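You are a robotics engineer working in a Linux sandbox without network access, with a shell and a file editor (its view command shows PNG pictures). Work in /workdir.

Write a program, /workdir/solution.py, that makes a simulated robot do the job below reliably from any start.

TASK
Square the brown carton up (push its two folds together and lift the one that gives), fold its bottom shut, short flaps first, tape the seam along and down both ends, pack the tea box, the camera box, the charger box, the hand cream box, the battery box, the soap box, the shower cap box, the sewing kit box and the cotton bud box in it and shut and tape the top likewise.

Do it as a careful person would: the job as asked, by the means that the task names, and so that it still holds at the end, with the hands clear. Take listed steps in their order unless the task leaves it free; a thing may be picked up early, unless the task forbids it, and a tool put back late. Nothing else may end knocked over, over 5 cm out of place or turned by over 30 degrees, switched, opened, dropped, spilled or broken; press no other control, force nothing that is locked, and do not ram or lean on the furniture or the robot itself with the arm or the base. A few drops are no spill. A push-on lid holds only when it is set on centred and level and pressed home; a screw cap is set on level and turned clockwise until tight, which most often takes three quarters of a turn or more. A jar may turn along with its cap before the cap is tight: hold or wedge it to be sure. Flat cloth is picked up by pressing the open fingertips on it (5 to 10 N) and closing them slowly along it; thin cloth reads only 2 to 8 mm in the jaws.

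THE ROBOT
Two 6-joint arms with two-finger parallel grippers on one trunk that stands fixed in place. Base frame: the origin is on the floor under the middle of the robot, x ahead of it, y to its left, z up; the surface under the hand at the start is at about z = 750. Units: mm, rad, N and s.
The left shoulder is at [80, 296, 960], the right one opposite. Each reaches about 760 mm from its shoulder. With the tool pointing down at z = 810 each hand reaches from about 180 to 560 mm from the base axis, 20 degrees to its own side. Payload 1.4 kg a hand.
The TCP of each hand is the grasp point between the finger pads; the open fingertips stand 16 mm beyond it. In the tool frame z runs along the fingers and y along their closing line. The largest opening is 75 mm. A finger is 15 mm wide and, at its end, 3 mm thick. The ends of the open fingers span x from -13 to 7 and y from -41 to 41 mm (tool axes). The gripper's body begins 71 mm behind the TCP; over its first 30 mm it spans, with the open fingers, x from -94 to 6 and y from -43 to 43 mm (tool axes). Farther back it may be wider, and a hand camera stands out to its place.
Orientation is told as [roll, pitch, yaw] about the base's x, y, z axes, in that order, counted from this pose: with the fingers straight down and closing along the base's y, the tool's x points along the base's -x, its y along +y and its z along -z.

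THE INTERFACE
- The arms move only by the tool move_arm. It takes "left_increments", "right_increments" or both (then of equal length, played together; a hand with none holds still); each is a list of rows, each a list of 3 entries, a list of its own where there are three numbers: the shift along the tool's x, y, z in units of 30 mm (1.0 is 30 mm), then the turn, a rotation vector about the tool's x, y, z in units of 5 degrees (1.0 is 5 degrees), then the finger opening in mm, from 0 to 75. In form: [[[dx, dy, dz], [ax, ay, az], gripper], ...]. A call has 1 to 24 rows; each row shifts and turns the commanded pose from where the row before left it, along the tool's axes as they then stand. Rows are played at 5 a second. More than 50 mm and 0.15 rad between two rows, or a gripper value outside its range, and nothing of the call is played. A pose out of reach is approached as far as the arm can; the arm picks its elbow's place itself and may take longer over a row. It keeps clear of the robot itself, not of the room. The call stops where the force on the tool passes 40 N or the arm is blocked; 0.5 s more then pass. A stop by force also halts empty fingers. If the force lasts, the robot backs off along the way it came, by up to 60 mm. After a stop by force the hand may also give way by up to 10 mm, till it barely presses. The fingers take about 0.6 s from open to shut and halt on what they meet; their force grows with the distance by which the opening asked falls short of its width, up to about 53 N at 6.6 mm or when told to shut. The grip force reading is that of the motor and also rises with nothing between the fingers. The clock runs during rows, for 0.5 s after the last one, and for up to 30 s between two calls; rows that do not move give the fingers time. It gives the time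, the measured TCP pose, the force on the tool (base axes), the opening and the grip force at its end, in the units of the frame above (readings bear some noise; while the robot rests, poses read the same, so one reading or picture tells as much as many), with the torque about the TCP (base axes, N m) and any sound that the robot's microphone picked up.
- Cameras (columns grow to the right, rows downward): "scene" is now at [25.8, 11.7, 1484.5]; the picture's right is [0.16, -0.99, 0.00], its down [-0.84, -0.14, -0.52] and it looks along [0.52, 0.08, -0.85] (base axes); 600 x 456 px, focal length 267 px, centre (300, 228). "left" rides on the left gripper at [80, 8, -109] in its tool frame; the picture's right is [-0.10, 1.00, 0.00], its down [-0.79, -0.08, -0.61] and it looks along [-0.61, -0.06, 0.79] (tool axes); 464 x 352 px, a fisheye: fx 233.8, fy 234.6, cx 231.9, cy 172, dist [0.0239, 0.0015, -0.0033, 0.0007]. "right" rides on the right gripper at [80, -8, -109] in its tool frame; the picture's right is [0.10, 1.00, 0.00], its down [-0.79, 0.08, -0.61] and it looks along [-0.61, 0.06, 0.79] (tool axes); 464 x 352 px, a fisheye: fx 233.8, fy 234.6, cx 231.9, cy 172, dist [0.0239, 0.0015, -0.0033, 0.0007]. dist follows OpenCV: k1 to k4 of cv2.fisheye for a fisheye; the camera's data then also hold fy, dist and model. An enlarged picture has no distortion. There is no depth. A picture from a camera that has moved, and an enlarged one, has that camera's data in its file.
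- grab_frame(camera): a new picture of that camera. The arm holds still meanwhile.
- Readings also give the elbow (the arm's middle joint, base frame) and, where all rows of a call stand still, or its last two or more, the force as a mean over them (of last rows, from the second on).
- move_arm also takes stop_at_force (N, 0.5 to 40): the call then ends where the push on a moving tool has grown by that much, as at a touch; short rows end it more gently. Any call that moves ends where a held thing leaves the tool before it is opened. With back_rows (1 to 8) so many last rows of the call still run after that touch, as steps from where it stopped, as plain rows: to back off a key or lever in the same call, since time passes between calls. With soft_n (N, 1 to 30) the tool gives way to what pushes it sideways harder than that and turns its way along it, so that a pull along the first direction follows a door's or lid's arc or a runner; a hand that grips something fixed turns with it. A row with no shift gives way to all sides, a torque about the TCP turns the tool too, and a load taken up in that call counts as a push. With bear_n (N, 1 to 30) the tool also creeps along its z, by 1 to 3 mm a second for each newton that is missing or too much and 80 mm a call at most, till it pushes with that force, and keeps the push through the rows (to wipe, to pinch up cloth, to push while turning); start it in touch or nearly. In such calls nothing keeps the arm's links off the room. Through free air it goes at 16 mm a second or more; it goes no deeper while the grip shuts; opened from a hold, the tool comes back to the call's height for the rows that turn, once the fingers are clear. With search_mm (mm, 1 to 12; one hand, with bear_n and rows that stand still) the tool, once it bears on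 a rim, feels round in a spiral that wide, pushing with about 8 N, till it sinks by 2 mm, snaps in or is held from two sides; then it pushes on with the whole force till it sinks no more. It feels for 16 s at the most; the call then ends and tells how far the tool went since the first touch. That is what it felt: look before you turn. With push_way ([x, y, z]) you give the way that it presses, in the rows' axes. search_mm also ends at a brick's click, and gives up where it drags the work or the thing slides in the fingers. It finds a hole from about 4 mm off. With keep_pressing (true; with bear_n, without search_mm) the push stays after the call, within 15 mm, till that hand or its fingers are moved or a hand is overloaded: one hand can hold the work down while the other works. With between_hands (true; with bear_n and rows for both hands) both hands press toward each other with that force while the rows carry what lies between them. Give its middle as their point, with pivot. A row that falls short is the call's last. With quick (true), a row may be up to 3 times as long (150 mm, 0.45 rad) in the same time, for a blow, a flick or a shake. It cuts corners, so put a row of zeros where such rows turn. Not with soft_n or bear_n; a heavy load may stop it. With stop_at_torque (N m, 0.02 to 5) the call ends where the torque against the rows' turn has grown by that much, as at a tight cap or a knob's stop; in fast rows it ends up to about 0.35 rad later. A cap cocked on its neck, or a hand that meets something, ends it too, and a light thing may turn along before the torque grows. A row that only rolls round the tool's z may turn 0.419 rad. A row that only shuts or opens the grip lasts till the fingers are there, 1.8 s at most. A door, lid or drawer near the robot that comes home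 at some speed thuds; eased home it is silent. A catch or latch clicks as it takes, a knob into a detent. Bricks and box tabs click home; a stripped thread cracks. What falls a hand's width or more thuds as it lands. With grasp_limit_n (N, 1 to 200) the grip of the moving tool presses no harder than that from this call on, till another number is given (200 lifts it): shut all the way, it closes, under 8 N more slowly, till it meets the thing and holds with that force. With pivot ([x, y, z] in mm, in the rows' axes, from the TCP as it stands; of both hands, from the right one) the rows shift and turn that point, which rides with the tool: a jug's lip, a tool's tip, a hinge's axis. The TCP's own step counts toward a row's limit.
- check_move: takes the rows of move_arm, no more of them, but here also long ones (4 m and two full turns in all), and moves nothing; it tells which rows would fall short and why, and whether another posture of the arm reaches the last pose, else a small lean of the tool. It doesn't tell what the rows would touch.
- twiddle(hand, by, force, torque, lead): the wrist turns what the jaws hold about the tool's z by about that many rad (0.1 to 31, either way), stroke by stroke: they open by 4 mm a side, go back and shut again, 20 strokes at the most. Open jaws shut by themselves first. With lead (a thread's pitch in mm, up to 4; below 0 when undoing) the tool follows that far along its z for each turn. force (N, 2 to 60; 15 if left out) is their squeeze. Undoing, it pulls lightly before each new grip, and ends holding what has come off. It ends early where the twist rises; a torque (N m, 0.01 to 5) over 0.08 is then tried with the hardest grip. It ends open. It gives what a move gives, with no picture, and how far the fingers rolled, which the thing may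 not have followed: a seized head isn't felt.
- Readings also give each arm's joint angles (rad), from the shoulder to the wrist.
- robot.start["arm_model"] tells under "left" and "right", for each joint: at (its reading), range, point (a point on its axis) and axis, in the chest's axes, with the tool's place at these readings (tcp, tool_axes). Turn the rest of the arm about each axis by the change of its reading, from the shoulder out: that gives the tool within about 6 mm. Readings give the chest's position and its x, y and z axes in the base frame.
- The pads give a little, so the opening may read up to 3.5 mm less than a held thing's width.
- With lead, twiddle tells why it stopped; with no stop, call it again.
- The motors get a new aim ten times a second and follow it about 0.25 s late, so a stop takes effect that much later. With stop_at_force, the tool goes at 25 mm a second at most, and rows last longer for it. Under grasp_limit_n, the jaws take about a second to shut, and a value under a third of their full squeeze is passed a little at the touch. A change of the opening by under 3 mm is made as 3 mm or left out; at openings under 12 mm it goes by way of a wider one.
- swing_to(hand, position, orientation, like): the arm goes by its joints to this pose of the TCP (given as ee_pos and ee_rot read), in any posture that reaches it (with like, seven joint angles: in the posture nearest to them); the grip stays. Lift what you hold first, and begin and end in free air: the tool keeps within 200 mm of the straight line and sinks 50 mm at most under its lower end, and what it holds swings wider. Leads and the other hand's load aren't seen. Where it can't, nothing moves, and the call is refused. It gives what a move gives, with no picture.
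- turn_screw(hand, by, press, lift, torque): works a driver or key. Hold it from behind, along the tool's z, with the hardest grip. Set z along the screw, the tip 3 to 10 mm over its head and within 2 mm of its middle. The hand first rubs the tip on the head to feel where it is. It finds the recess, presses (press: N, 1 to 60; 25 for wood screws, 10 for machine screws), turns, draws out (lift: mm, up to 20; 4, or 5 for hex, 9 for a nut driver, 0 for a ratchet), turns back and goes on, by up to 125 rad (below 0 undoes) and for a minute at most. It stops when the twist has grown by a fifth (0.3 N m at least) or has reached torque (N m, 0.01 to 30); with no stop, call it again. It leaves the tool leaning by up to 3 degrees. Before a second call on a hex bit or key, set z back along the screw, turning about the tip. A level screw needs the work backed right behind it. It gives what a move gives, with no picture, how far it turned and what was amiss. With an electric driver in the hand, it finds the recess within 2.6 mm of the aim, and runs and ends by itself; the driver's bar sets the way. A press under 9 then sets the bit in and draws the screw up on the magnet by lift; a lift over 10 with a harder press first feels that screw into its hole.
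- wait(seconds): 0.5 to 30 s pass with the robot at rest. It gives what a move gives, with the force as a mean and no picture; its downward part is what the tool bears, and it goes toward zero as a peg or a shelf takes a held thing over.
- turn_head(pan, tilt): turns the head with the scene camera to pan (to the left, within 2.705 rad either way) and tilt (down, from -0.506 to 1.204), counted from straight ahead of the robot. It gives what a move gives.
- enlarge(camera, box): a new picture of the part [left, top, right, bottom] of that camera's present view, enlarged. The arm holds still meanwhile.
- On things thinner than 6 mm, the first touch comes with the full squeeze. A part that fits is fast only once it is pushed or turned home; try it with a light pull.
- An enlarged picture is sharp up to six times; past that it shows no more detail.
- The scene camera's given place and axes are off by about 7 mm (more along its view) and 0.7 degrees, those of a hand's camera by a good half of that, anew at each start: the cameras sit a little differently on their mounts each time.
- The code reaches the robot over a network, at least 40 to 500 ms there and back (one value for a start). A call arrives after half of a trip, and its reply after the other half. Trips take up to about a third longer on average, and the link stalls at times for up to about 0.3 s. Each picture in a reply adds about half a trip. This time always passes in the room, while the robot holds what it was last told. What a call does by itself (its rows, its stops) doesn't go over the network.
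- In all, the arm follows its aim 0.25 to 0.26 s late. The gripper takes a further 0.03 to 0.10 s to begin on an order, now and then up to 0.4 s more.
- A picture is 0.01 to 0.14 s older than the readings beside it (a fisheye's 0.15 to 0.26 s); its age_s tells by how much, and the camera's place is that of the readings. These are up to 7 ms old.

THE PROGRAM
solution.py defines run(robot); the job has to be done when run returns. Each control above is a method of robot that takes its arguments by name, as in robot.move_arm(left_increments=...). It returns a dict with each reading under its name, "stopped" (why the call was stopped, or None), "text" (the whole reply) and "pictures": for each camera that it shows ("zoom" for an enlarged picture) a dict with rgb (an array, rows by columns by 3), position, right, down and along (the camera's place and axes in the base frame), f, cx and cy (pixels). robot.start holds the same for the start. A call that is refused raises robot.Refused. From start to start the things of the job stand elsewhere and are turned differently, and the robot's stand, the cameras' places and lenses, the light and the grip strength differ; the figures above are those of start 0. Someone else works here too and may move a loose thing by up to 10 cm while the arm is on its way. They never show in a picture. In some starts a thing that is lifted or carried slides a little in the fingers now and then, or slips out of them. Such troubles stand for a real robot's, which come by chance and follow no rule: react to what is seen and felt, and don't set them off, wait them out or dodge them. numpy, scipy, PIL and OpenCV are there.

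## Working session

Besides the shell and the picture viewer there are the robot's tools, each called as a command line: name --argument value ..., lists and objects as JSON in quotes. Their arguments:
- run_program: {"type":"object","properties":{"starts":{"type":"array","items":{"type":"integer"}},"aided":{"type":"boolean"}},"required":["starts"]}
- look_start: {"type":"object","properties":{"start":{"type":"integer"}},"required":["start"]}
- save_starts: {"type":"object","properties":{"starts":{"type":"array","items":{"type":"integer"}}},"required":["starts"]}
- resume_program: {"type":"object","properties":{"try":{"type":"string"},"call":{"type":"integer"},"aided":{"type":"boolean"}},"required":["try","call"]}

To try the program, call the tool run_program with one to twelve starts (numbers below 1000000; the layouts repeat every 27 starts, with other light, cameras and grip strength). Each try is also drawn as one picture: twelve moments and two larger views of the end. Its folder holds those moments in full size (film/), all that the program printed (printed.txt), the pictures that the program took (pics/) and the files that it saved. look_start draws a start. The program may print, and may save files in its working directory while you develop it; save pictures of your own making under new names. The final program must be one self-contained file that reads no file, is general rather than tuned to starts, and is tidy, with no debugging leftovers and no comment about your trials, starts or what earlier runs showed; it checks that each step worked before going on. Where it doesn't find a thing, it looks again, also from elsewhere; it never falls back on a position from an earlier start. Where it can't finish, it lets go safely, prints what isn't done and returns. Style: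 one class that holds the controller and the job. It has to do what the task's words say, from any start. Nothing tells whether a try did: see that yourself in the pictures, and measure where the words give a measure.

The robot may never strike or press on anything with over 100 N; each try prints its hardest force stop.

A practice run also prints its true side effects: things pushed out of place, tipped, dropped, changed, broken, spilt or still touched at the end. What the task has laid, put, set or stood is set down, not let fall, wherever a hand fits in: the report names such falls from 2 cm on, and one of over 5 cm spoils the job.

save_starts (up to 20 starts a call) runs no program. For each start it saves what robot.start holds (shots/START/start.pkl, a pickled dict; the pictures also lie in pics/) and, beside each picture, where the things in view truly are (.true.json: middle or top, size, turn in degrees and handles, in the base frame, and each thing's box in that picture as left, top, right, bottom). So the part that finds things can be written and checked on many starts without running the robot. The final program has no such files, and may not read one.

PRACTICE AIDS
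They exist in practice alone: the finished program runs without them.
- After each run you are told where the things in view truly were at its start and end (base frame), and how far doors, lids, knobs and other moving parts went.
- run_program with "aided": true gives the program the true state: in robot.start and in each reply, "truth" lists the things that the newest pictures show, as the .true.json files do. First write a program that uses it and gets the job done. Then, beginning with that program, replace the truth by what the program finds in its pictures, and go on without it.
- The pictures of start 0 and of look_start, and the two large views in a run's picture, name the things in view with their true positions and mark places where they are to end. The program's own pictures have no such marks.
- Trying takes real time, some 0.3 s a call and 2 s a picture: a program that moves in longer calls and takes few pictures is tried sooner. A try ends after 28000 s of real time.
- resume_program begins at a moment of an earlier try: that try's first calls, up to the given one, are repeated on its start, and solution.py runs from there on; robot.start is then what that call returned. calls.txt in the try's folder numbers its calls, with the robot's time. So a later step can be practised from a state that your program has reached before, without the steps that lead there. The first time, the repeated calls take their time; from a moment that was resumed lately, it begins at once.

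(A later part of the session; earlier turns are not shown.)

```bash
cd /workdir && ls && wc -l src/*.py && cat sum.sh lg.sh dev/mk.sh && ls runs | tail -15
```

```text
dev
dr.sh
dry.py
last.sh
lg.sh
mont.py
pics
runs
shots
show.sh
solution.py
src
start0
sum.sh
tmp
   215 src/a_head.py
   189 src/a_vision.py
   107 src/a_wcarton.py
    43 src/a_xgun.py
   210 src/b_motion.py
   214 src/c_look.py
   600 src/d_job.py
   278 src/e_boxes.py
   117 src/f_pack.py
    53 src/g_run.py
  2026 total
#!/bin/sh
# troubles of the last run
cd /workdir; n=$(ls runs | tail -1 | cut -d_ -f1)
for d in runs/${RUN:-$n}_*; do echo == $d; grep -n "TROUBLE\|Trouble\|Not done\|packed and\|STOP\|Error\|leant\|heard False" $d/log.txt | sed 's/; the commanded.*//' | cut -c1-130 | head -${1:-9}; done
#!/bin/sh
# lg.sh [from stage] [grep -v pattern] [max lines]: logs of the last run, after the named checkpoint
cd /workdir; n=$(ls runs | tail -1 | cut -d_ -f1)
for d in runs/${RUN:-$n}_*; do echo "== $d"; (if [ -n "$1" ] && grep -q "^--ck.* $1 " $d/log.txt; then sed -n "/^--ck.* $1 /,\$p" $d/log.txt; else cat $d/log.txt; fi) | grep -v "^  File\|^    .*[(~^]\|^Traceback\|${2:-zzzz}" | cut -c1-150 | tail -${3:-70}; done
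#!/bin/sh
# loader for development runs: the program is the given files, run in order
cat > /workdir/solution.py <<EOT
import sys, traceback
sys.path.insert(0, '/workdir/dev')
_log = open('log.txt', 'w', buffering=1)
import types
sys.modules['exp'] = types.ModuleType('exp'); _G = sys.modules['exp'].__dict__
for _f in "$*".split():
    _src = open('/workdir/' + _f).read()
    open('src_' + _f.split('/')[-1], 'w').write(_src)
    exec(compile(_src, _f, 'exec'), _G)
def run(robot):
    out = sys.stdout
    sys.stdout = _log
    try:
        _G['run'](robot)
    except Exception:
        traceback.print_exc(file=_log); print(traceback.format_exc()[-120:], file=out)
    sys.stdout = out
EOT
119_start1009
119_start1011
120_start9
121_start9
122_start1001
122_start1006
122_start14
122_start15
122_start16
122_start17
122_start18
122_start19
122_start20
122_start21
122_start22
```

```bash
cd /workdir && cat src/d_job.py
```

```text
    # ---------------------------------------------------------------- the carton's frame

    def set_frame(self, origin, yaw):
        """u runs to the right along the carton, v away from the robot."""
        self.origin, self.yaw, self.u, self.v = origin, yaw, heading(yaw - 90), heading(yaw)

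    def at(self, a, b, z):
        return self.origin + a * self.u + b * self.v + z * Z

    def both(self, make, *stages):
        """Paths for the two hands from make(hand, *stage)."""
        return {hand: [make(hand, *stage) for stage in stages] for hand in HANDS}

    def park(self, *hands, aside=0):
        """Takes hands up and aside, out of the head camera's view of the work."""
        paths = {}
        for hand in hands or HANDS:
            p = vec(315 - aside / 2, (340 + aside) * SIDE[hand], self.headroom)
            if 'wall' in self.fixtures:
                p[1] -= max(115 - gap(self.fixtures['wall'], p), 0)
            paths[hand] = tip_way(p, tool_axes(heading(SIDE[hand] * 10) * 0.3 - Z, -X))
        self.swing(**paths)

    def rise(self, *hands, height=None):
        """Takes hands straight up, above the carton or to a given height, and parks them."""
        paths = {}
        for hand in hands or HANDS:
            p, R = self.want[hand][:2]
            paths[hand] = loose_way(hand, p + max((height or self.headroom) - (p + R @ TIP)[2], 0) * Z, R)
        self.swing(**paths)
        self.park(*hands)

    def release(self, hand, p):
        """Lowers what a hand holds until the TCP is at p, lets go of it and takes the hand up."""
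        self.move(10, **{hand: way(p + 4 * Z)})
        self.forget(hand)
        self.move(10, **{hand: [way(p), way(), way(grip=min(75, self.opening(hand) + 38)), way(p + 50 * Z)]})
        self.move(**{hand: loose_way(hand, p + 130 * Z, self.want[hand][1])})

    def forget(self, hand):
        self.load[hand], self.contact[hand] = (0.0, ZERO), TIP
        self.taken.pop(hand, None)

    def put_back(self, hand):
        """Returns what a hand holds to where it was taken."""
        (p, R), (q, Q) = self.taken[hand], self.want[hand][:2]
        lift = max(985 - (q + Q @ self.contact[hand])[2], 0) * Z
        self.swing(**{hand: [loose_way(hand, q + lift, Q), loose_way(hand, p + 200 * Z, R)]})
        self.move(**{hand: way(p + 50 * Z, R)})
        self.release(hand, p)

    # ---------------------------------------------------------------- the tape gun

    def see_gun(self, side):
        """Finds the lying gun with the right hand's camera, from above it with the camera on its nose's side or not."""
        for attempt in range(5):
            if self.gun:
                grip, yaw = self.gun
                self.swing(right=loose_way(RIGHT, grip + 150 * Z + 45 * (side > 0) * heading(yaw),
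                                           tool_axes(-Z, side * heading(yaw)), 75))
            else:
                self.park(RIGHT, aside=50 * attempt)
            grip, yaw, match = find_gun(self.look(RIGHT))
            self.report_gun(grip, yaw, match)
            expected, self.gun = self.gun, (grip, yaw) if match > 0.3 else None
            if expected and self.gun and norm(grip - expected[0]) < 30 and abs(wrap(yaw - expected[1])) < 15:
                return
        raise RuntimeError('cannot find the tape gun')

    def grasp_gun(self, side, *places):
        """Grasps the lying gun by its handle, with the hand camera on its nose's side (1) or the other (-1)."""
        self.limit_grip(RIGHT, 200)
        for _ in range(3):
            self.see_gun(side)
            grip = self.gun[0]
            for lean in range(0, 40, 4):
                poses = [(p + 50 * Z, tool_axes(heading(yaw) * sin(lean) - Z * cos(lean), side * heading(yaw)))
                         for p, yaw in (self.gun, *places)]
                if side > 0 or min(inverse(RIGHT, *pose)[1] for pose in poses) > 0.05:
                    break
            self.move(right=way(*poses[0], 60))
            self.settle(RIGHT)
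            self.move(15, right=[way(grip), way(grip=0)])
            if self.holds_gun():
                self.load[RIGHT], self.taken[RIGHT] = (5.0, side * vec(54, -15, 0)), (grip, poses[0][1])
                return
            self.move(right=[way(grip=75), way(grip + 50 * Z)])
        raise RuntimeError('cannot grasp the tape gun')

    def holds_gun(self):
        return abs(self.opening(RIGHT) - 21.5) < 3.5

    def shift_gun(self, to_grip, to_yaw):
        """Lifts the lying gun a little and lays it down elsewhere."""
        for _ in range(3):
            self.grasp_gun(-1, (to_grip, to_yaw))
            self.gun_home = self.gun_home or self.gun
            to_R = turn(Z, to_yaw - self.gun[1]) @ self.want[RIGHT][1]
            self.move(15, right=[way(self.gun[0] + 22 * Z), way(to_grip + 22 * Z, to_R)])
            self.release(RIGHT, to_grip)
            self.gun = to_grip, to_yaw
            self.see_gun(-1)
            if norm(self.gun[0] - to_grip) < 20 and abs(self.gun[1] - to_yaw) < 8:
                return self.park(RIGHT)
        raise RuntimeError('the tape gun does not stay in the hand')

    def set_gun_aside(self):
        """Lays the gun out of the carton's way, turned so that it can be taken the other way round for taping."""
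        azimuth = np.degrees(np.arcsin((self.lane - 215) / 450))
        self.shift_gun(np.r_[(arm_base(RIGHT) + 450 * heading(azimuth))[:2], GUN_GRIP], azimuth + 70)

    # ---------------------------------------------------------------- squaring

    def drag(self, spots, origin, yaw):
        """Slides the carton to another place under two fingertips, the left and the right one's at spots."""
        paths = {}
        for hand, (a, b, z) in zip(HANDS, spots):
            track = [self.origin + share * (origin - self.origin) + z * Z
                     + turn(Z, self.yaw + share * (yaw - self.yaw)) @ vec(b, -a, 0) for share in (0, 0.33, 0.67, 1)]
            p, q = track[0], track[-1]
            R = within_reach(hand, [p + 60 * Z, q + 60 * Z], tool_axes(-Z, arm_base(hand) - p), (3, 1, 2), 0.12)
            pull = 3 * unit(q - p) - 6 * Z
            paths[hand] = [tip_way(p + 60 * Z, R, 0), tip_way(p + 10 * Z, R), tip_way(p, R, 0, -6 * Z),
                           *[tip_way(point, R, 0, pull) for point in track], tip_way(q, R, 0, -4 * Z),
                           tip_way(q, R), tip_way(q + 15 * Z, R, 14), tip_way(q + 60 * Z, R)]
        self.swing(**{hand: path[0] for hand, path in paths.items()})
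        self.move(**{hand: path[1] for hand, path in paths.items()})
        self.move(12, pressing=True, **{hand: path[2:] for hand, path in paths.items()})

    def place_flat(self):
        """Slides the flat carton to where both hands reach its folds."""
        place = vec(495, self.lane, TABLE)
        for _ in range(4):
            self.see_flat(self.flat.centre, 30)
            if norm(self.origin - place) < 18 and abs(self.yaw) < 4:
                return
            self.drag([(-70, -20, 8), (220, -20, 8)], place, 0)
            self.flat = self.flat._replace(centre=place - 85 * Y, yaw=0)
            self.park()
        raise RuntimeError('the flat carton does not slide')

    def open_carton(self):
        for hand in HANDS:
            self.limit_grip(hand, 200)
        for _ in range(5):
            self.place_flat()
            self.square_up()
            self.park()
            self.see_carton((*self.at(50, 0, 0)[:2], self.yaw, 50), (20, 30, 5, 30, *OPEN), (True, False, OPEN))
            if self.shear > 50:
                del self.fixtures['flat']
                self.squared = True
                return
        raise RuntimeError('the carton does not open')

    def at_fold(self, hand, a, z, force, lean):
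        """The edge of the upper fingertip at a fold of the flat carton."""
        inward, grip = self.u * SIDE[hand], 0 if hand == LEFT else 10
        R = tool_axes(inward * sin(lean) - Z * cos(lean) + 0.35 * self.v, -self.v)
        edge = TIP - Y * SIDE[hand] * (3 + grip / 2)
        return way(self.at(a, -10, z + (6 + grip) * sin(lean)) - R @ edge, R, grip, force)

    def square_up(self, left_lean=40, right_lean=37):
        """Pushes the folds together, lifts the right one and takes it well past upright."""
        u = self.u

        def left(a, z, force=ZERO, more=0):
            return self.at_fold(LEFT, a, z, force, left_lean + more)

        def right(a, z, force=ZERO, more=0):
            return self.at_fold(RIGHT, a, z, force, right_lean + more)

        def arc(angle, push):
            return right(120 + 170 * cos(angle), 170 * sin(angle) - 6, -push * (u * cos(angle) + Z * sin(angle)),
                         -angle / 10)

        self.swing(left=left(-140, 90), right=right(310, 90))
        self.move(left=left(-138, 25), right=right(308, 25))
        self.settle(*HANDS)
        self.move(8, pressing=True, left=left(-132, 0, -8 * Z), right=right(304, 0, -6 * Z))
        self.feel(RIGHT, Z)
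        self.move(8, pressing=True, right=[right(304, 0, -2 * Z), right(278, 0, -5 * u - 2 * Z)])
        self.origin = self.origin - 12 * u
        self.move(10, pressing=True, left=left(-120, 0, 11 * u - 8 * Z), right=right(290, 0, -14 * u - 2 * Z))
        stages = ((14, 17), (30, 14), (55, 8), (80, 6), (98, 6))
        self.move(10, pressing=True, right=[arc(*stage) for stage in stages],
                  left=[left(-120, 0, max(push * cos(angle) - 3, 0) * u - 8 * Z, angle / 10) for angle, push in stages])
        self.move(left=[left(-140, 70, more=10), left(-280, 170)])
        self.move(10, right=[arc(115, 7), arc(135, 7), arc(120, 3), arc(105, 3), arc(90, 3), right(210, 215, more=-9)])

    # ---------------------------------------------------------------- turning the carton

    def on_short_flap(self, hand, edge, yaw, tilt, pitch, grip=None, back=0, lift=0, shear=90):
        """A pinch on the near short flap of the carton tilted up about its far edge on the table."""
        ahead, u = heading(yaw), heading(yaw - 90)
        along, across = ahead * cos(tilt) - Z * sin(tilt), ahead * sin(tilt) + Z * cos(tilt)
        flap = u * cos(shear) + across * sin(shear)
        fingers, (height, depth) = along * cos(pitch) - flap * sin(pitch), (110, 14) if pitch > 0 else (92, 30)
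        p = edge + (3 + lift) * Z - SIDE[hand] * 121 * u + height * flap - (self.length - depth) * along - back * fingers
        return way(p, tool_axes(fingers, -flap), grip)

    def check_pinch(self, *hands):
        for hand in hands:
            if not 0.8 < self.opening(hand) < 5.5:
                raise RuntimeError(f'the {hand} hand does not hold its flap')

    def stand_up(self, to_centre, to_yaw):
        """Takes the lying carton by its near short flaps and stands it on its far end."""
        self.length = 189 if self.upright else 270
        start, yaw, shear = self.at(0, self.length - 135, 0), self.yaw, self.shear
        end = to_centre - 86 * heading(to_yaw)
        half, pinch = vec(485, (start[1] + end[1]) / 2, TABLE), self.on_short_flap
        self.swing(left=pinch(LEFT, start + 120 * Z, yaw, 0, 40, 75, 45, 0, shear))
        self.move(left=pinch(LEFT, start, yaw, 0, 18, 75, 46, 22, shear))
        self.settle(LEFT, tolerance=4)
        self.move(left=[pinch(LEFT, start, yaw, 0, 10, 75, 0, 0, shear), way(grip=0)])
        self.note_('pinched')
        self.check_pinch(LEFT)
        self.move(15, left=[pinch(LEFT, start, yaw, 10, 10, 0, 0, 0, 85), pinch(LEFT, (start + half) / 2, yaw, 30, 10),
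                            pinch(LEFT, half, 0, 50, 10)])
        self.note_('50')
        self.check_pinch(LEFT)
        self.swing(right=pinch(RIGHT, half, 0, 50, -35, 75, 100))
        self.move(right=[pinch(RIGHT, half, 0, 50, -35), way(grip=0)])
        self.check_pinch(RIGHT)
        self.move(left=[way(grip=24), pinch(LEFT, half, 0, 50, -35), way(grip=0)])
        self.note_('regrasped')
        self.check_pinch(*HANDS)
        stages = (half, 0, 53, 16), (0.6 * half + 0.4 * end, 0.33, 66, 22), (end + 15 * Y, 0.5, 84, 24), (end, 1, 93, 22), (end, 1, 90, -2)
        self.move(15, **self.both(pinch, *[(edge, share * to_yaw, tilt, -35, 0, 0, lift) for edge, share, tilt, lift in stages]))
        self.relax()
        self.set_frame(to_centre + (self.length - 87.5) * Z, to_yaw)

    def carry(self, centre, yaw):
        """Lifts the standing carton by its pinched short flaps and sets it down at another place."""
        Q, to = turn(Z, yaw - self.yaw), np.r_[centre[:2], self.origin[2]]
        paths = {}
        for hand, (p, R, _, _) in self.want.items():
            q = to + Q @ (p - self.origin)
            paths[hand] = [way(p + 12 * Z), way(q + 12 * Z, Q @ R), way(q)]
        self.move(12, **paths)
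        self.set_frame(to, yaw)

    def erect(self, centre, yaw):
        """Gets the squared carton to stand at a place, its short flaps upright between the fingers of both hands."""
        self.headroom = 1025 if self.upright else 1065
        if self.lying:
            self.stand_up(*((centre, yaw) if self.upright else (centre - (12, 12, 0), yaw - 3)))
        else:
            self.pinch_short_flaps()
            self.carry(centre, yaw)
        for attempt in range(4):
            self.check_pinch(*HANDS)
            self.see_standing(OPEN, 5, 20)
            if norm((self.origin - centre)[:2]) < 14 + 5 * attempt and abs(self.yaw - yaw) < 2.5 + attempt:
                return
            self.carry(centre, yaw)
        raise RuntimeError('the carton does not come to its place')

    def bent(self, hand, end, *folds):
        """The path that folds the upright short flap at one end, pinched by a hand, inward by these angles."""
        p, R = self.want[hand][:2]
        hinge = np.r_[p[:2], self.origin[2]]
        turns = [turn(heading(self.yaw - 90 + self.shear), fold * SIDE[end]) for fold in folds]
        return [way(hinge + Q @ (p - hinge), Q @ R) for Q in turns]

    def on_end_flap(self, end, fold, grip=None, back=0):
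        """A pinch from above on the standing carton's short flap at one end."""
        along = heading(self.yaw - 90 + self.shear)
        Q = turn(along, fold * SIDE[end])
        R = Q @ tool_axes(along * sin(35) - Z * cos(35), -along)
        return way(self.at(-121 * SIDE[end], 6, 0) + Q @ ((65 + back) * Z) - back / 2 * along, R, grip)

    def splay(self):
        """Bends the short flaps, both still pinched, outward and out of the packing hand's way."""
        self.move(15, **{hand: self.bent(hand, hand, -25, -50, -80, -40) for hand in HANDS})
        self.note_('splayed')
        self.move(**{hand: [way(grip=34), self.withdrawn(hand, 70)] for hand in HANDS})
        self.rise()
        self.see_standing(SPLAYED, (8, 8, 3, 3))

    def pinch_short_flaps(self):
        """Pinches both short flaps and takes them upright; a splayed left one is bent back so that it stays so."""
        folds, pinch = dict(zip(HANDS, self.folds)), self.on_end_flap
        self.swing(**{hand: [loose_way(hand, *pinch(hand, folds[hand] * 0.4, 55, 95)[:3]), pinch(hand, folds[hand], 55, 60)]
< truncated lines 287-322 >
...(a, b, z), R), grip, force)

    def bar(self, a, z, lean=36):
        """The right hand with the slope of its fingers about level, to press the short flaps down."""
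        R = tool_axes(-self.u * sin(lean) - Z * cos(lean), -self.u)
        R = within_reach(RIGHT, self.at(a, -10, z), R, (1, 3, 1.2), 0.04)
        return tip_way(self.at(a, -16 - R @ vec(-70, 0, -80) @ self.v, z), R, 0)

    def fold_short_flaps(self):
        """Folds the right flap down under the right hand's body, then the left one under its fingers, which stay on it."""
        bar = self.bar
        self.swing(right=bar(10, 150, 45))
        self.move(right=bar(10, 100, 45))
        stages = ((-35, 15, 43), (-36, -6, 50)) if self.upright else ((-35, 0), (-38, -35))
        self.move(15, right=[bar(*stage) for stage in ((-10, 50, 42), *stages)])
        self.note_('right')
        for a in (-130, -142) if self.upright else (-118, -136):
            self.move(right=[bar(-35, 40), bar(-35, 125), bar(a - 5, 125)])
            self.move(15, right=[bar(a, 86, 34), bar(-108, 76, 33), bar(-90, 55, 30), bar(-56, 25, 30), bar(-54, 3)])
            self.settle(RIGHT)
            self.note_('left')
            self.see_squared(*[(False, self.upright, (fold, 85, 0, 0)) for fold in (85, 12)], doubt=5)
            if min(self.folds[:2]) > 60:
                return
        raise RuntimeError('the short flaps are not shut')

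    def on_long_flap(self, side, fold, grip=None, back=0, up=0):
        """The left hand at the left end of the back (side 1) or front (-1) long flap."""
        flap, pitch = Z * cos(fold) - side * self.v * sin(fold), 6 + back / 7
        fingers = self.u * cos(pitch) - flap * sin(pitch)
        p = self.at(-102 + 84 * side * cos(self.shear) - back, 84 * side, 4 + up) + 60 * flap
        return way(p, tool_axes(fingers, -flap), grip)

    def pinch_long_flap(self, side, fold):
        for deeper in 0, 10:
            self.move(left=self.on_long_flap(side, fold, 60, 45))
            self.settle(LEFT, tolerance=4)
            self.move(left=[self.on_long_flap(side, fold, back=-deeper), way(grip=0)])
            if self.opening(LEFT) > 0.8:
                break
        self.check_pinch(LEFT)

    def swivel(self):
        """Draws the carton's left end in by its pinched flap, until the arms can pass each other in taping."""
        angle = np.clip((17.5 + self.origin @ vec(0.06, 0.082, 0) - self.yaw) / 1.24, 0, 24)
        pivot, Q = self.at(160, 0, 0), turn(Z, angle)
        forces = {LEFT: -2 * self.v, RIGHT: -5 * Z}
        self.move(8, **{hand: [way(force=forces[hand]), (*loose_way(hand, pivot + Q @ (p - pivot), Q @ R)[:3], forces[hand]),
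                               way(force=force)]
                        for hand, (p, R, _, force) in self.want.items()})
        self.set_frame(pivot + Q @ (self.origin - pivot), self.yaw + angle)

    def fold_long_flaps(self):
        pinch, tip = self.on_long_flap, self.fingertip
        front, back = self.folds[2:] * (self.folds[2:] > 12)
        self.swing(left=pinch(1, back, 60, 70, 25))
        self.pinch_long_flap(1, back)
        self.move(12, left=[pinch(1, max(fold, back)) for fold in (15, 30, 40)])
        self.note_('back 43')
        if not back:
            self.swing(30, right=[self.bar(-45, 70), self.bar(0, 130)])
        self.move(12, left=[pinch(1, 60), pinch(1, 74)])
        self.note_('back 76')
        self.swing(right=tip(RIGHT, 85, 20, 120, 25, 0))
        self.move(15, right=[tip(RIGHT, 70, 20, 60, 25), tip(RIGHT, 70, 20, 26, 25)])
        self.move(15, left=pinch(1, 80), right=tip(RIGHT, 70, 20, 16, 25, 0, -3.5 * Z))
        self.note_('R on')
        self.move(left=[pinch(1, 80, 34, up=12), pinch(1, 80, back=55, up=12)])
        self.note_('released')
        self.move(12, right=tip(RIGHT, 70, 20, 7, 25, 0, -8 * Z))
        self.note_('back flat')
        self.move(left=pinch(-1, front, 60, 55, 20))
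        self.see_standing((90, 90, front, 90), (1, 1, 3, 3))
        self.pinch_long_flap(-1, front)
        self.move(12, left=[pinch(-1, max(fold, front)) for fold in (15, 30, 45, 60, 76)])
        self.note_('front')
        self.swivel()
        self.note_('swivelled')
        self.move(left=[way(grip=14), pinch(-1, 50, 50), pinch(-1, 50, back=55, up=8)])
        self.swing(left=self.straddle(-25, 120, a=-130))
        self.see_standing((90, 90, 40, 90), (1, 1, 6, 3))
        self.move(left=self.straddle(-30, 75))
        self.move(12, left=[self.straddle(-57 + 60 * sin(fold), 4 + 60 * cos(fold), (self.v * cos(fold) - Z * sin(fold)) * push)
                            for fold, push in ((15, 0), (35, 0), (55, 1), (72, 2))] + [self.straddle(0, 7, -12 * Z)])
        self.move(right=[way(), self.shifted(RIGHT, 45 * Z, 14), tip(RIGHT, 160, -40, 130, 25)])
        self.park(RIGHT)
        self.see_standing(SHUT, (1, 1, 5, 5))
        if min(self.folds) < 78:
            raise RuntimeError('the long flaps are not shut')

    def press_shut(self, centre):
        """Presses down long flaps that have been shut before; if tape holds them, at the place for taping."""
        if min(self.folds) > 80:
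            self.slide(centre, 29)
        self.swing(left=(*self.straddle(0, 120)[:2], 75, ZERO))
        self.settle(LEFT)
        self.move(12, left=[(*self.straddle(0, 25)[:2], 75, -5 * Z), self.straddle(0, 7, -12 * Z)])
        self.see_standing(SHUT, (1, 1, 5, 5))

    def straddle(self, b, z, force=ZERO, a=-75):
        """The left hand's open fingertips, one for each long flap."""
        R = tool_axes(self.u * sin(35) - Z * cos(35), -self.u)
        return tip_way(self.at(a, b, z), within_reach(LEFT, self.at(a, b, z), R, (2, 1, 2), 0.04), 52, force)

    # ---------------------------------------------------------------- taping

    def take_gun(self):
        """Picks the lying gun up with the hand camera toward its nose, and anew if it has slipped in the fingers."""
        for _ in range(4):
            self.grasp_gun(1)
            self.contact[RIGHT] = ROLLER
            grip, R = self.want[RIGHT][:2]
            self.move(15, right=[way(grip + 50 * Z), loose_way(RIGHT, grip + 200 * Z, R)])
            if self.holds_gun():
                self.swing(right=self.roller(240, 70, 12))
            if not self.holds_gun():
                self.forget(RIGHT)
            elif self.see_roller():
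                return
            else:
                self.lay_gun_down()
        raise RuntimeError('the tape gun does not stay in the hand')

    def lay_gun_down(self):
        self.swing(right=self.roller(240, 150 if self.upright else 80, 12))
        self.put_back(RIGHT)

    def roller(self, a, z, lean, push=(0, 0), skew=0):
        """The gun nose down with its roller over the seam; push is along u and z."""
        u = heading(self.yaw - 90 + skew)
        R = turn(u, -4) @ tool_axes(np.cross(Z, u), u * sin(lean) - Z * cos(lean))
        return way(self.at(a, 0, z) - R @ self.contact[RIGHT], R, 0, push[0] * self.u + push[1] * Z)

    def see_roller(self):
        """Holds the roller beside the carton's right end and finds where it sits in the hand. Whether it was found."""
        for a in 165, 195:
            self.move(right=self.roller(a, 35, 12))
            self.settle(RIGHT)
            p, R = self.pose(RIGHT)
            place, match = find_roller(self.zoom(p + R @ ROLLER, 110), p, R, self.table_tint)
            self.report_roller(place, match)
            if match > 0.55:
                self.contact[RIGHT] = place
                return True
        return False

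    def roll(self, *path):
        """Rolls the gun along a path. Gives what was heard: a rip is tape running off, a snap is tape parting."""
        self.sounds = []
        self.move(8, fragile=True, right=list(path))
        return re.findall('rip|snap', ' '.join(self.sounds)) or ['nothing']

    def anchor(self, z, force=ZERO, back=0, grip=None):
        """The left fingertips on the far left corner of the shut carton, out of the gun's way."""
        R = tool_axes(heading(-100) * sin(66) - Z * cos(66), -Z) @ turn(Z, -55)
        return tip_way(self.at(-80, 64, z) - back * R[:, 2], R, grip, force)

    def start_tape(self):
        """Lays tape up the right end and onto the top, while the left hand holds the flaps down."""
        roller, end, top = self.roller, False, False
        for again in range(3):
            if again and not self.see_roller():
                break
            self.move(15, right=roller(158, -46, 12))
            self.settle(RIGHT)
            self.move(8, right=[roller(134, -46, 12), roller(134, -46, 12, (-4.5, 0))])
            self.feel(RIGHT, self.u, 25)
            self.troller()
            end |= self.roll(roller(134, -46, 12, (-4.5, 0)), roller(134, -6, 12, (-4.5, 0.5)))[-1] == 'rip'
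            self.move(8, right=[roller(134, 14, 12), roller(130, 34, 12), roller(100, 32, 12), roller(102, 19, 12),
                                roller(102, 19, 12, (0, -7))])
            self.feel(RIGHT, Z, 25)
            top |= self.roll(roller(102, 19, 12, (0, -7)), roller(35, 19, 12, (-0.5, -7)))[-1] == 'rip'
            self.troller()
            if end and top:
                return
            self.move(15, right=[roller(35, 19, 12), roller(60, 120, 12), roller(170, 120, 12)])
        raise RuntimeError('the tape does not take')

    def finish_tape(self):
        """Lays the tape on along the seam and down the left end, and tears it off."""
        roller, skew = self.roller, np.clip(45 - self.yaw, 0, 16)
        self.move(left=[self.straddle(0, 7), self.straddle(0, 50), self.straddle(30, 70, a=-200)])
        self.swing(left=self.anchor(50, back=40, grip=0))
        self.move(left=self.anchor(25))
        self.move(12, left=[self.anchor(10), self.anchor(10, (-12 if self.upright else -15) * Z)])
        top = self.roll(roller(-50, 19, 30, (-0.5, -7), skew / 2), roller(-112, 19, 54, (-0.5, -7), skew))
        self.note_('far edge')
        self.troller()
        self.move(8, right=[roller(-120, 19, 55, skew=skew), roller(-148, 18, 58, skew=skew), roller(-148, -8, 58, skew=skew),
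                            roller(-137, -8, 58, skew=skew), roller(-137, -8, 58, (4.5, 0), skew)])
        self.feel(RIGHT, self.u, 25)
        end = self.roll(*[roller(-137, z, lean, (4.5, -0.5), skew) for z, lean in ((-8, 58), (-30, 58), (-50, 54))])
        self.note_('down')
        self.troller()
        self.move(8, right=[roller(-137, -48, 54, skew=skew), roller(-160, -42, 52, skew=skew)])
        self.move(left=[self.anchor(10), self.anchor(24, back=8), self.anchor(55, back=30)])
        self.park(LEFT)
        self.move(right=roller(-170, 75, 40, skew=skew))
        return set(top) == {'rip'} and end[0] == 'rip'

    def tape(self):
        """Tapes the seam of the flaps that the left hand holds down, and checks the tape."""
        self.take_gun()
        self.start_tape()
        heard = self.finish_tape()
        self.lay_gun_down()
        self.park()
        self.see_standing(SHUT, (1, 1, 5, 5), 25)
        view = self.zoom(self.origin, 150)
        seam = np.array([[self.at(a, b, 7) for b in (-10, 0, 10)] for a in range(-108, 109, 6)])
        covered = sample(np.float32(orangeness(view, self.table_tint)), project(view, seam)).max(1).mean()
        self.report_tape(heard, covered)
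        if not heard or covered < 0.96:
            raise RuntimeError('the tape does not cover the seam and both ends')
        self.taped, self.folds = True, vec(*SHUT)

    def close(self, centre, yaw):
        """Folds the open end shut at a place and tapes it, going on from how far that has got."""
        if self.lying or max(self.folds[2:]) < 20:
            self.erect(centre, yaw)
            self.crease_short_flaps()
            self.fold_short_flaps()
        if min(self.folds[2:]) < 36:
            self.fold_long_flaps()
        else:
            self.press_shut(centre + vec(-42, -28, 0))
        self.tape()

    def hook(self, hand, centre, yaw, pitch, gap=0, squeeze=0):
        """The pad of the outer one of the open fingers on an end wall, the inner finger beside a long wall."""
        inward, slant = heading(yaw - 90) * SIDE[hand], heading(yaw) * cos(pitch) - Z * sin(pitch)
        R = tool_axes(inward * sin(36) + slant * cos(36), np.cross(slant, heading(yaw - 90)))
        return way(centre - (124 + gap) * inward - R @ self.contact[hand], R, 75, squeeze * inward)

    def lay_down(self, to_centre, to_yaw):
        """Takes the carton between both hands and lays it on its back, its open end toward the robot."""
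        start, yaw = self.at(0, -64, -45), self.yaw
        end = to_centre + 5 * heading(to_yaw) + 152 * Z
        self.contact = {hand: TIP + 37.5 * SIDE[hand] * Y for hand in HANDS}
        self.swing(**{hand: loose_way(hand, *self.hook(hand, start + 95 * Z, yaw, 45, 60)[:3]) for hand in HANDS})
        self.move(**self.both(self.hook, (start + 20 * Z - 15 * self.v, yaw, 35, 60), (start - 10 * self.v, yaw, 30, 25)))
        self.settle(*HANDS, tolerance=4)
        self.note_('near')
        self.move(8, **self.both(self.hook, (start, yaw, 30, 12), (start, yaw, 30), (start, yaw, 30, 0, 7)))
        self.note_('squeezed')
        for stage in ((start + 50 * Z + 20 * X, yaw, 32, 0, 7), ((start + end) / 2 + 84 * Z, to_yaw, 38, 0, 7),
                      (end + 70 * Z - 30 * X, to_yaw, 47, 0, 7), (end - 10 * Z, to_yaw, 47, 0, 7)):
            self.move(10, **self.both(self.hook, stage))
            self.note_('turning')
        self.move(10, **self.both(self.hook, (end, to_yaw, 47), (end + 12 * Z, to_yaw, 50, 25), (end + 80 * Z, to_yaw, 50, 40)))
        self.contact = {hand: TIP for hand in HANDS}
        self.set_frame(to_centre, to_yaw)

    def slide(self, centre, yaw):
        """Slides the carton, lying or standing with its taped end up, to a place."""
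        for attempt in range(4):
            place, top = np.r_[centre[:2], self.origin[2]], 176 if self.lying else 7
            if norm(self.origin - place) < (30 if self.lying else 20) + 4 * attempt and abs(self.yaw - yaw) < 6 + 4 * self.lying:
                return
            self.drag([(-80, 0, top), (80, 0, top)], place, yaw + 0.12 * (yaw - self.yaw))
            self.set_frame(place, yaw)
            self.park()
            self.see_squared((self.lying, self.upright, self.folds))

    def turn_over(self):
        """Stands the carton on its taped bottom, by way of its back, ready for packing."""
        centre, yaw = TURNING_PLACE
        if not self.upright:
            self.slide(centre, yaw)
            self.lay_down(centre + 57 * X, yaw)
            self.rise()
            self.see_squared((True, True, OPEN), (False, True, OPEN), (False, False, SHUT))
        if not self.upright:
            raise RuntimeError('the carton does not turn over')
        if self.lying:
            self.slide(centre + 57 * X, yaw)
        self.erect(*PACKING_PLACE)
        self.splay()
```

```bash
cd /workdir && sed -n 283,325p src/d_job.py; cat src/g_run.py
```

```text
    def pinch_short_flaps(self):
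        """Pinches both short flaps and takes them upright; a splayed left one is bent back so that it stays so."""
        folds, pinch = dict(zip(HANDS, self.folds)), self.on_end_flap
        self.swing(**{hand: [loose_way(hand, *pinch(hand, folds[hand] * 0.4, 55, 95)[:3]), pinch(hand, folds[hand], 55, 60)]
                      for hand in HANDS})
        self.settle(*HANDS)
        self.move(**{hand: [pinch(hand, folds[hand]), way(grip=0)] for hand in HANDS})
        self.check_pinch(*HANDS)
        self.move(15, left=[pinch(LEFT, share * folds[LEFT]) for share in (0.5, 0, -0.67, 0)],
                  right=[pinch(RIGHT, share * folds[RIGHT]) for share in (1, 1, 0.5, 0)])

    # ---------------------------------------------------------------- folding

    def crease(self, end):
        self.move(15, right=self.bent(RIGHT, end, 15, 30, 52, 25))
        self.move(right=[way(grip=40), self.withdrawn(RIGHT, 75)])
        self.rise(RIGHT)

    def crease_short_flaps(self):
        """Bends both short flaps inward, so that they stay leaning. Both hands pinch them at first."""
        self.move(left=[way(grip=40), self.withdrawn(LEFT, 70)])
        self.rise(LEFT)
        self.crease(RIGHT)
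        self.see_standing((0, 22, 0, 0), (8, 10, 3, 3))
        fold = self.folds[0]
        p, R = self.on_end_flap(LEFT, fold, back=60)[:2]
        self.swing(right=[loose_way(RIGHT, p + height * Z, R, 60) for height in (35, 0)])
        self.settle(RIGHT)
        self.move(right=[self.on_end_flap(LEFT, fold), way(grip=0), self.on_end_flap(LEFT, 0)])
        self.check_pinch(RIGHT)
        self.crease(LEFT)
        self.see_standing(CREASED, (10, 10, 3, 3))

    def fingertip(self, hand, a, b, z, lean, grip=None, force=ZERO):
        """A fingertip over the carton, the hand leaning out over its own end."""
        inward = self.u * SIDE[hand]
        if hand == LEFT:
            return tip_way(self.at(a, b, z), tool_axes(inward * sin(lean) - Z * cos(lean), -Z), grip, force)
        R = tool_axes(inward * sin(lean) - Z * cos(lean) + 0.45 * self.v, 0.7 * self.u - self.v)
        return tip_way(self.at(a, b, z), within_reach(hand, self.at(a, b, z), R), grip, force)

    def bar(self, a, z, lean=36):
        """The right hand with the slope of its fingers about level, to press the short flaps down."""

    # ---------------------------------------------------------------- the whole job

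    def let_go(self, hand):
        """Sets down what a hand holds, opens it and takes it clear."""
        self.move(**{hand: way(*self.pose(hand))})
        if hand in self.taken and self.opening(hand) > 10:
            height = self.taken[hand][0][2]
            try:
                self.put_back(hand)
            except RuntimeError:
                self.release(hand, np.r_[self.pose(hand)[0][:2], height])
        else:
            self.forget(hand)
            self.move(**{hand: [way(grip=max(40, self.want[hand][2])), self.withdrawn(hand, 45)]})
        self.rise(hand)

    def attempt(self, step):
        """Tries a step up to four times, with the hands taken clear after each failure. Whether it worked."""
        troubles = RuntimeError, ValueError, self.robot.Refused
        for again in range(4):
            try:
                if again and self.squared:
                    self.see_anew()
                step()
                return True
            except troubles as trouble:
                self.report_trouble()
                print('Trouble:', trouble)
            for hand in RIGHT, LEFT:
                with suppress(*troubles):
                    self.let_go(hand)
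        return False

    def work(self):
        steps = {'finding the things': self.take_stock,
                 'laying the tape gun ready': self.set_gun_aside,
                 'clearing the work area': self.clear_work_area,
                 'squaring the carton': self.open_carton,
                 'shutting and taping the bottom': lambda: self.close(*BOTTOM_PLACE),
                 'turning the carton over': self.turn_over,
                 'packing the boxes': self.pack,
                 'shutting and taping the top': lambda: self.close(*TOP_PLACE)}
        undone = list(steps)
        while undone and self.attempt(steps[undone[0]]):
            undone.pop(0)
        if self.gun_home and not self.attempt(lambda: self.shift_gun(*self.gun_home)):
            undone.append('putting the tape gun back')
        print('Not done: ' + ', '.join(undone) + '.' if undone else 'The carton is packed and taped.')


def run(robot):
    Packer(robot).work()
```

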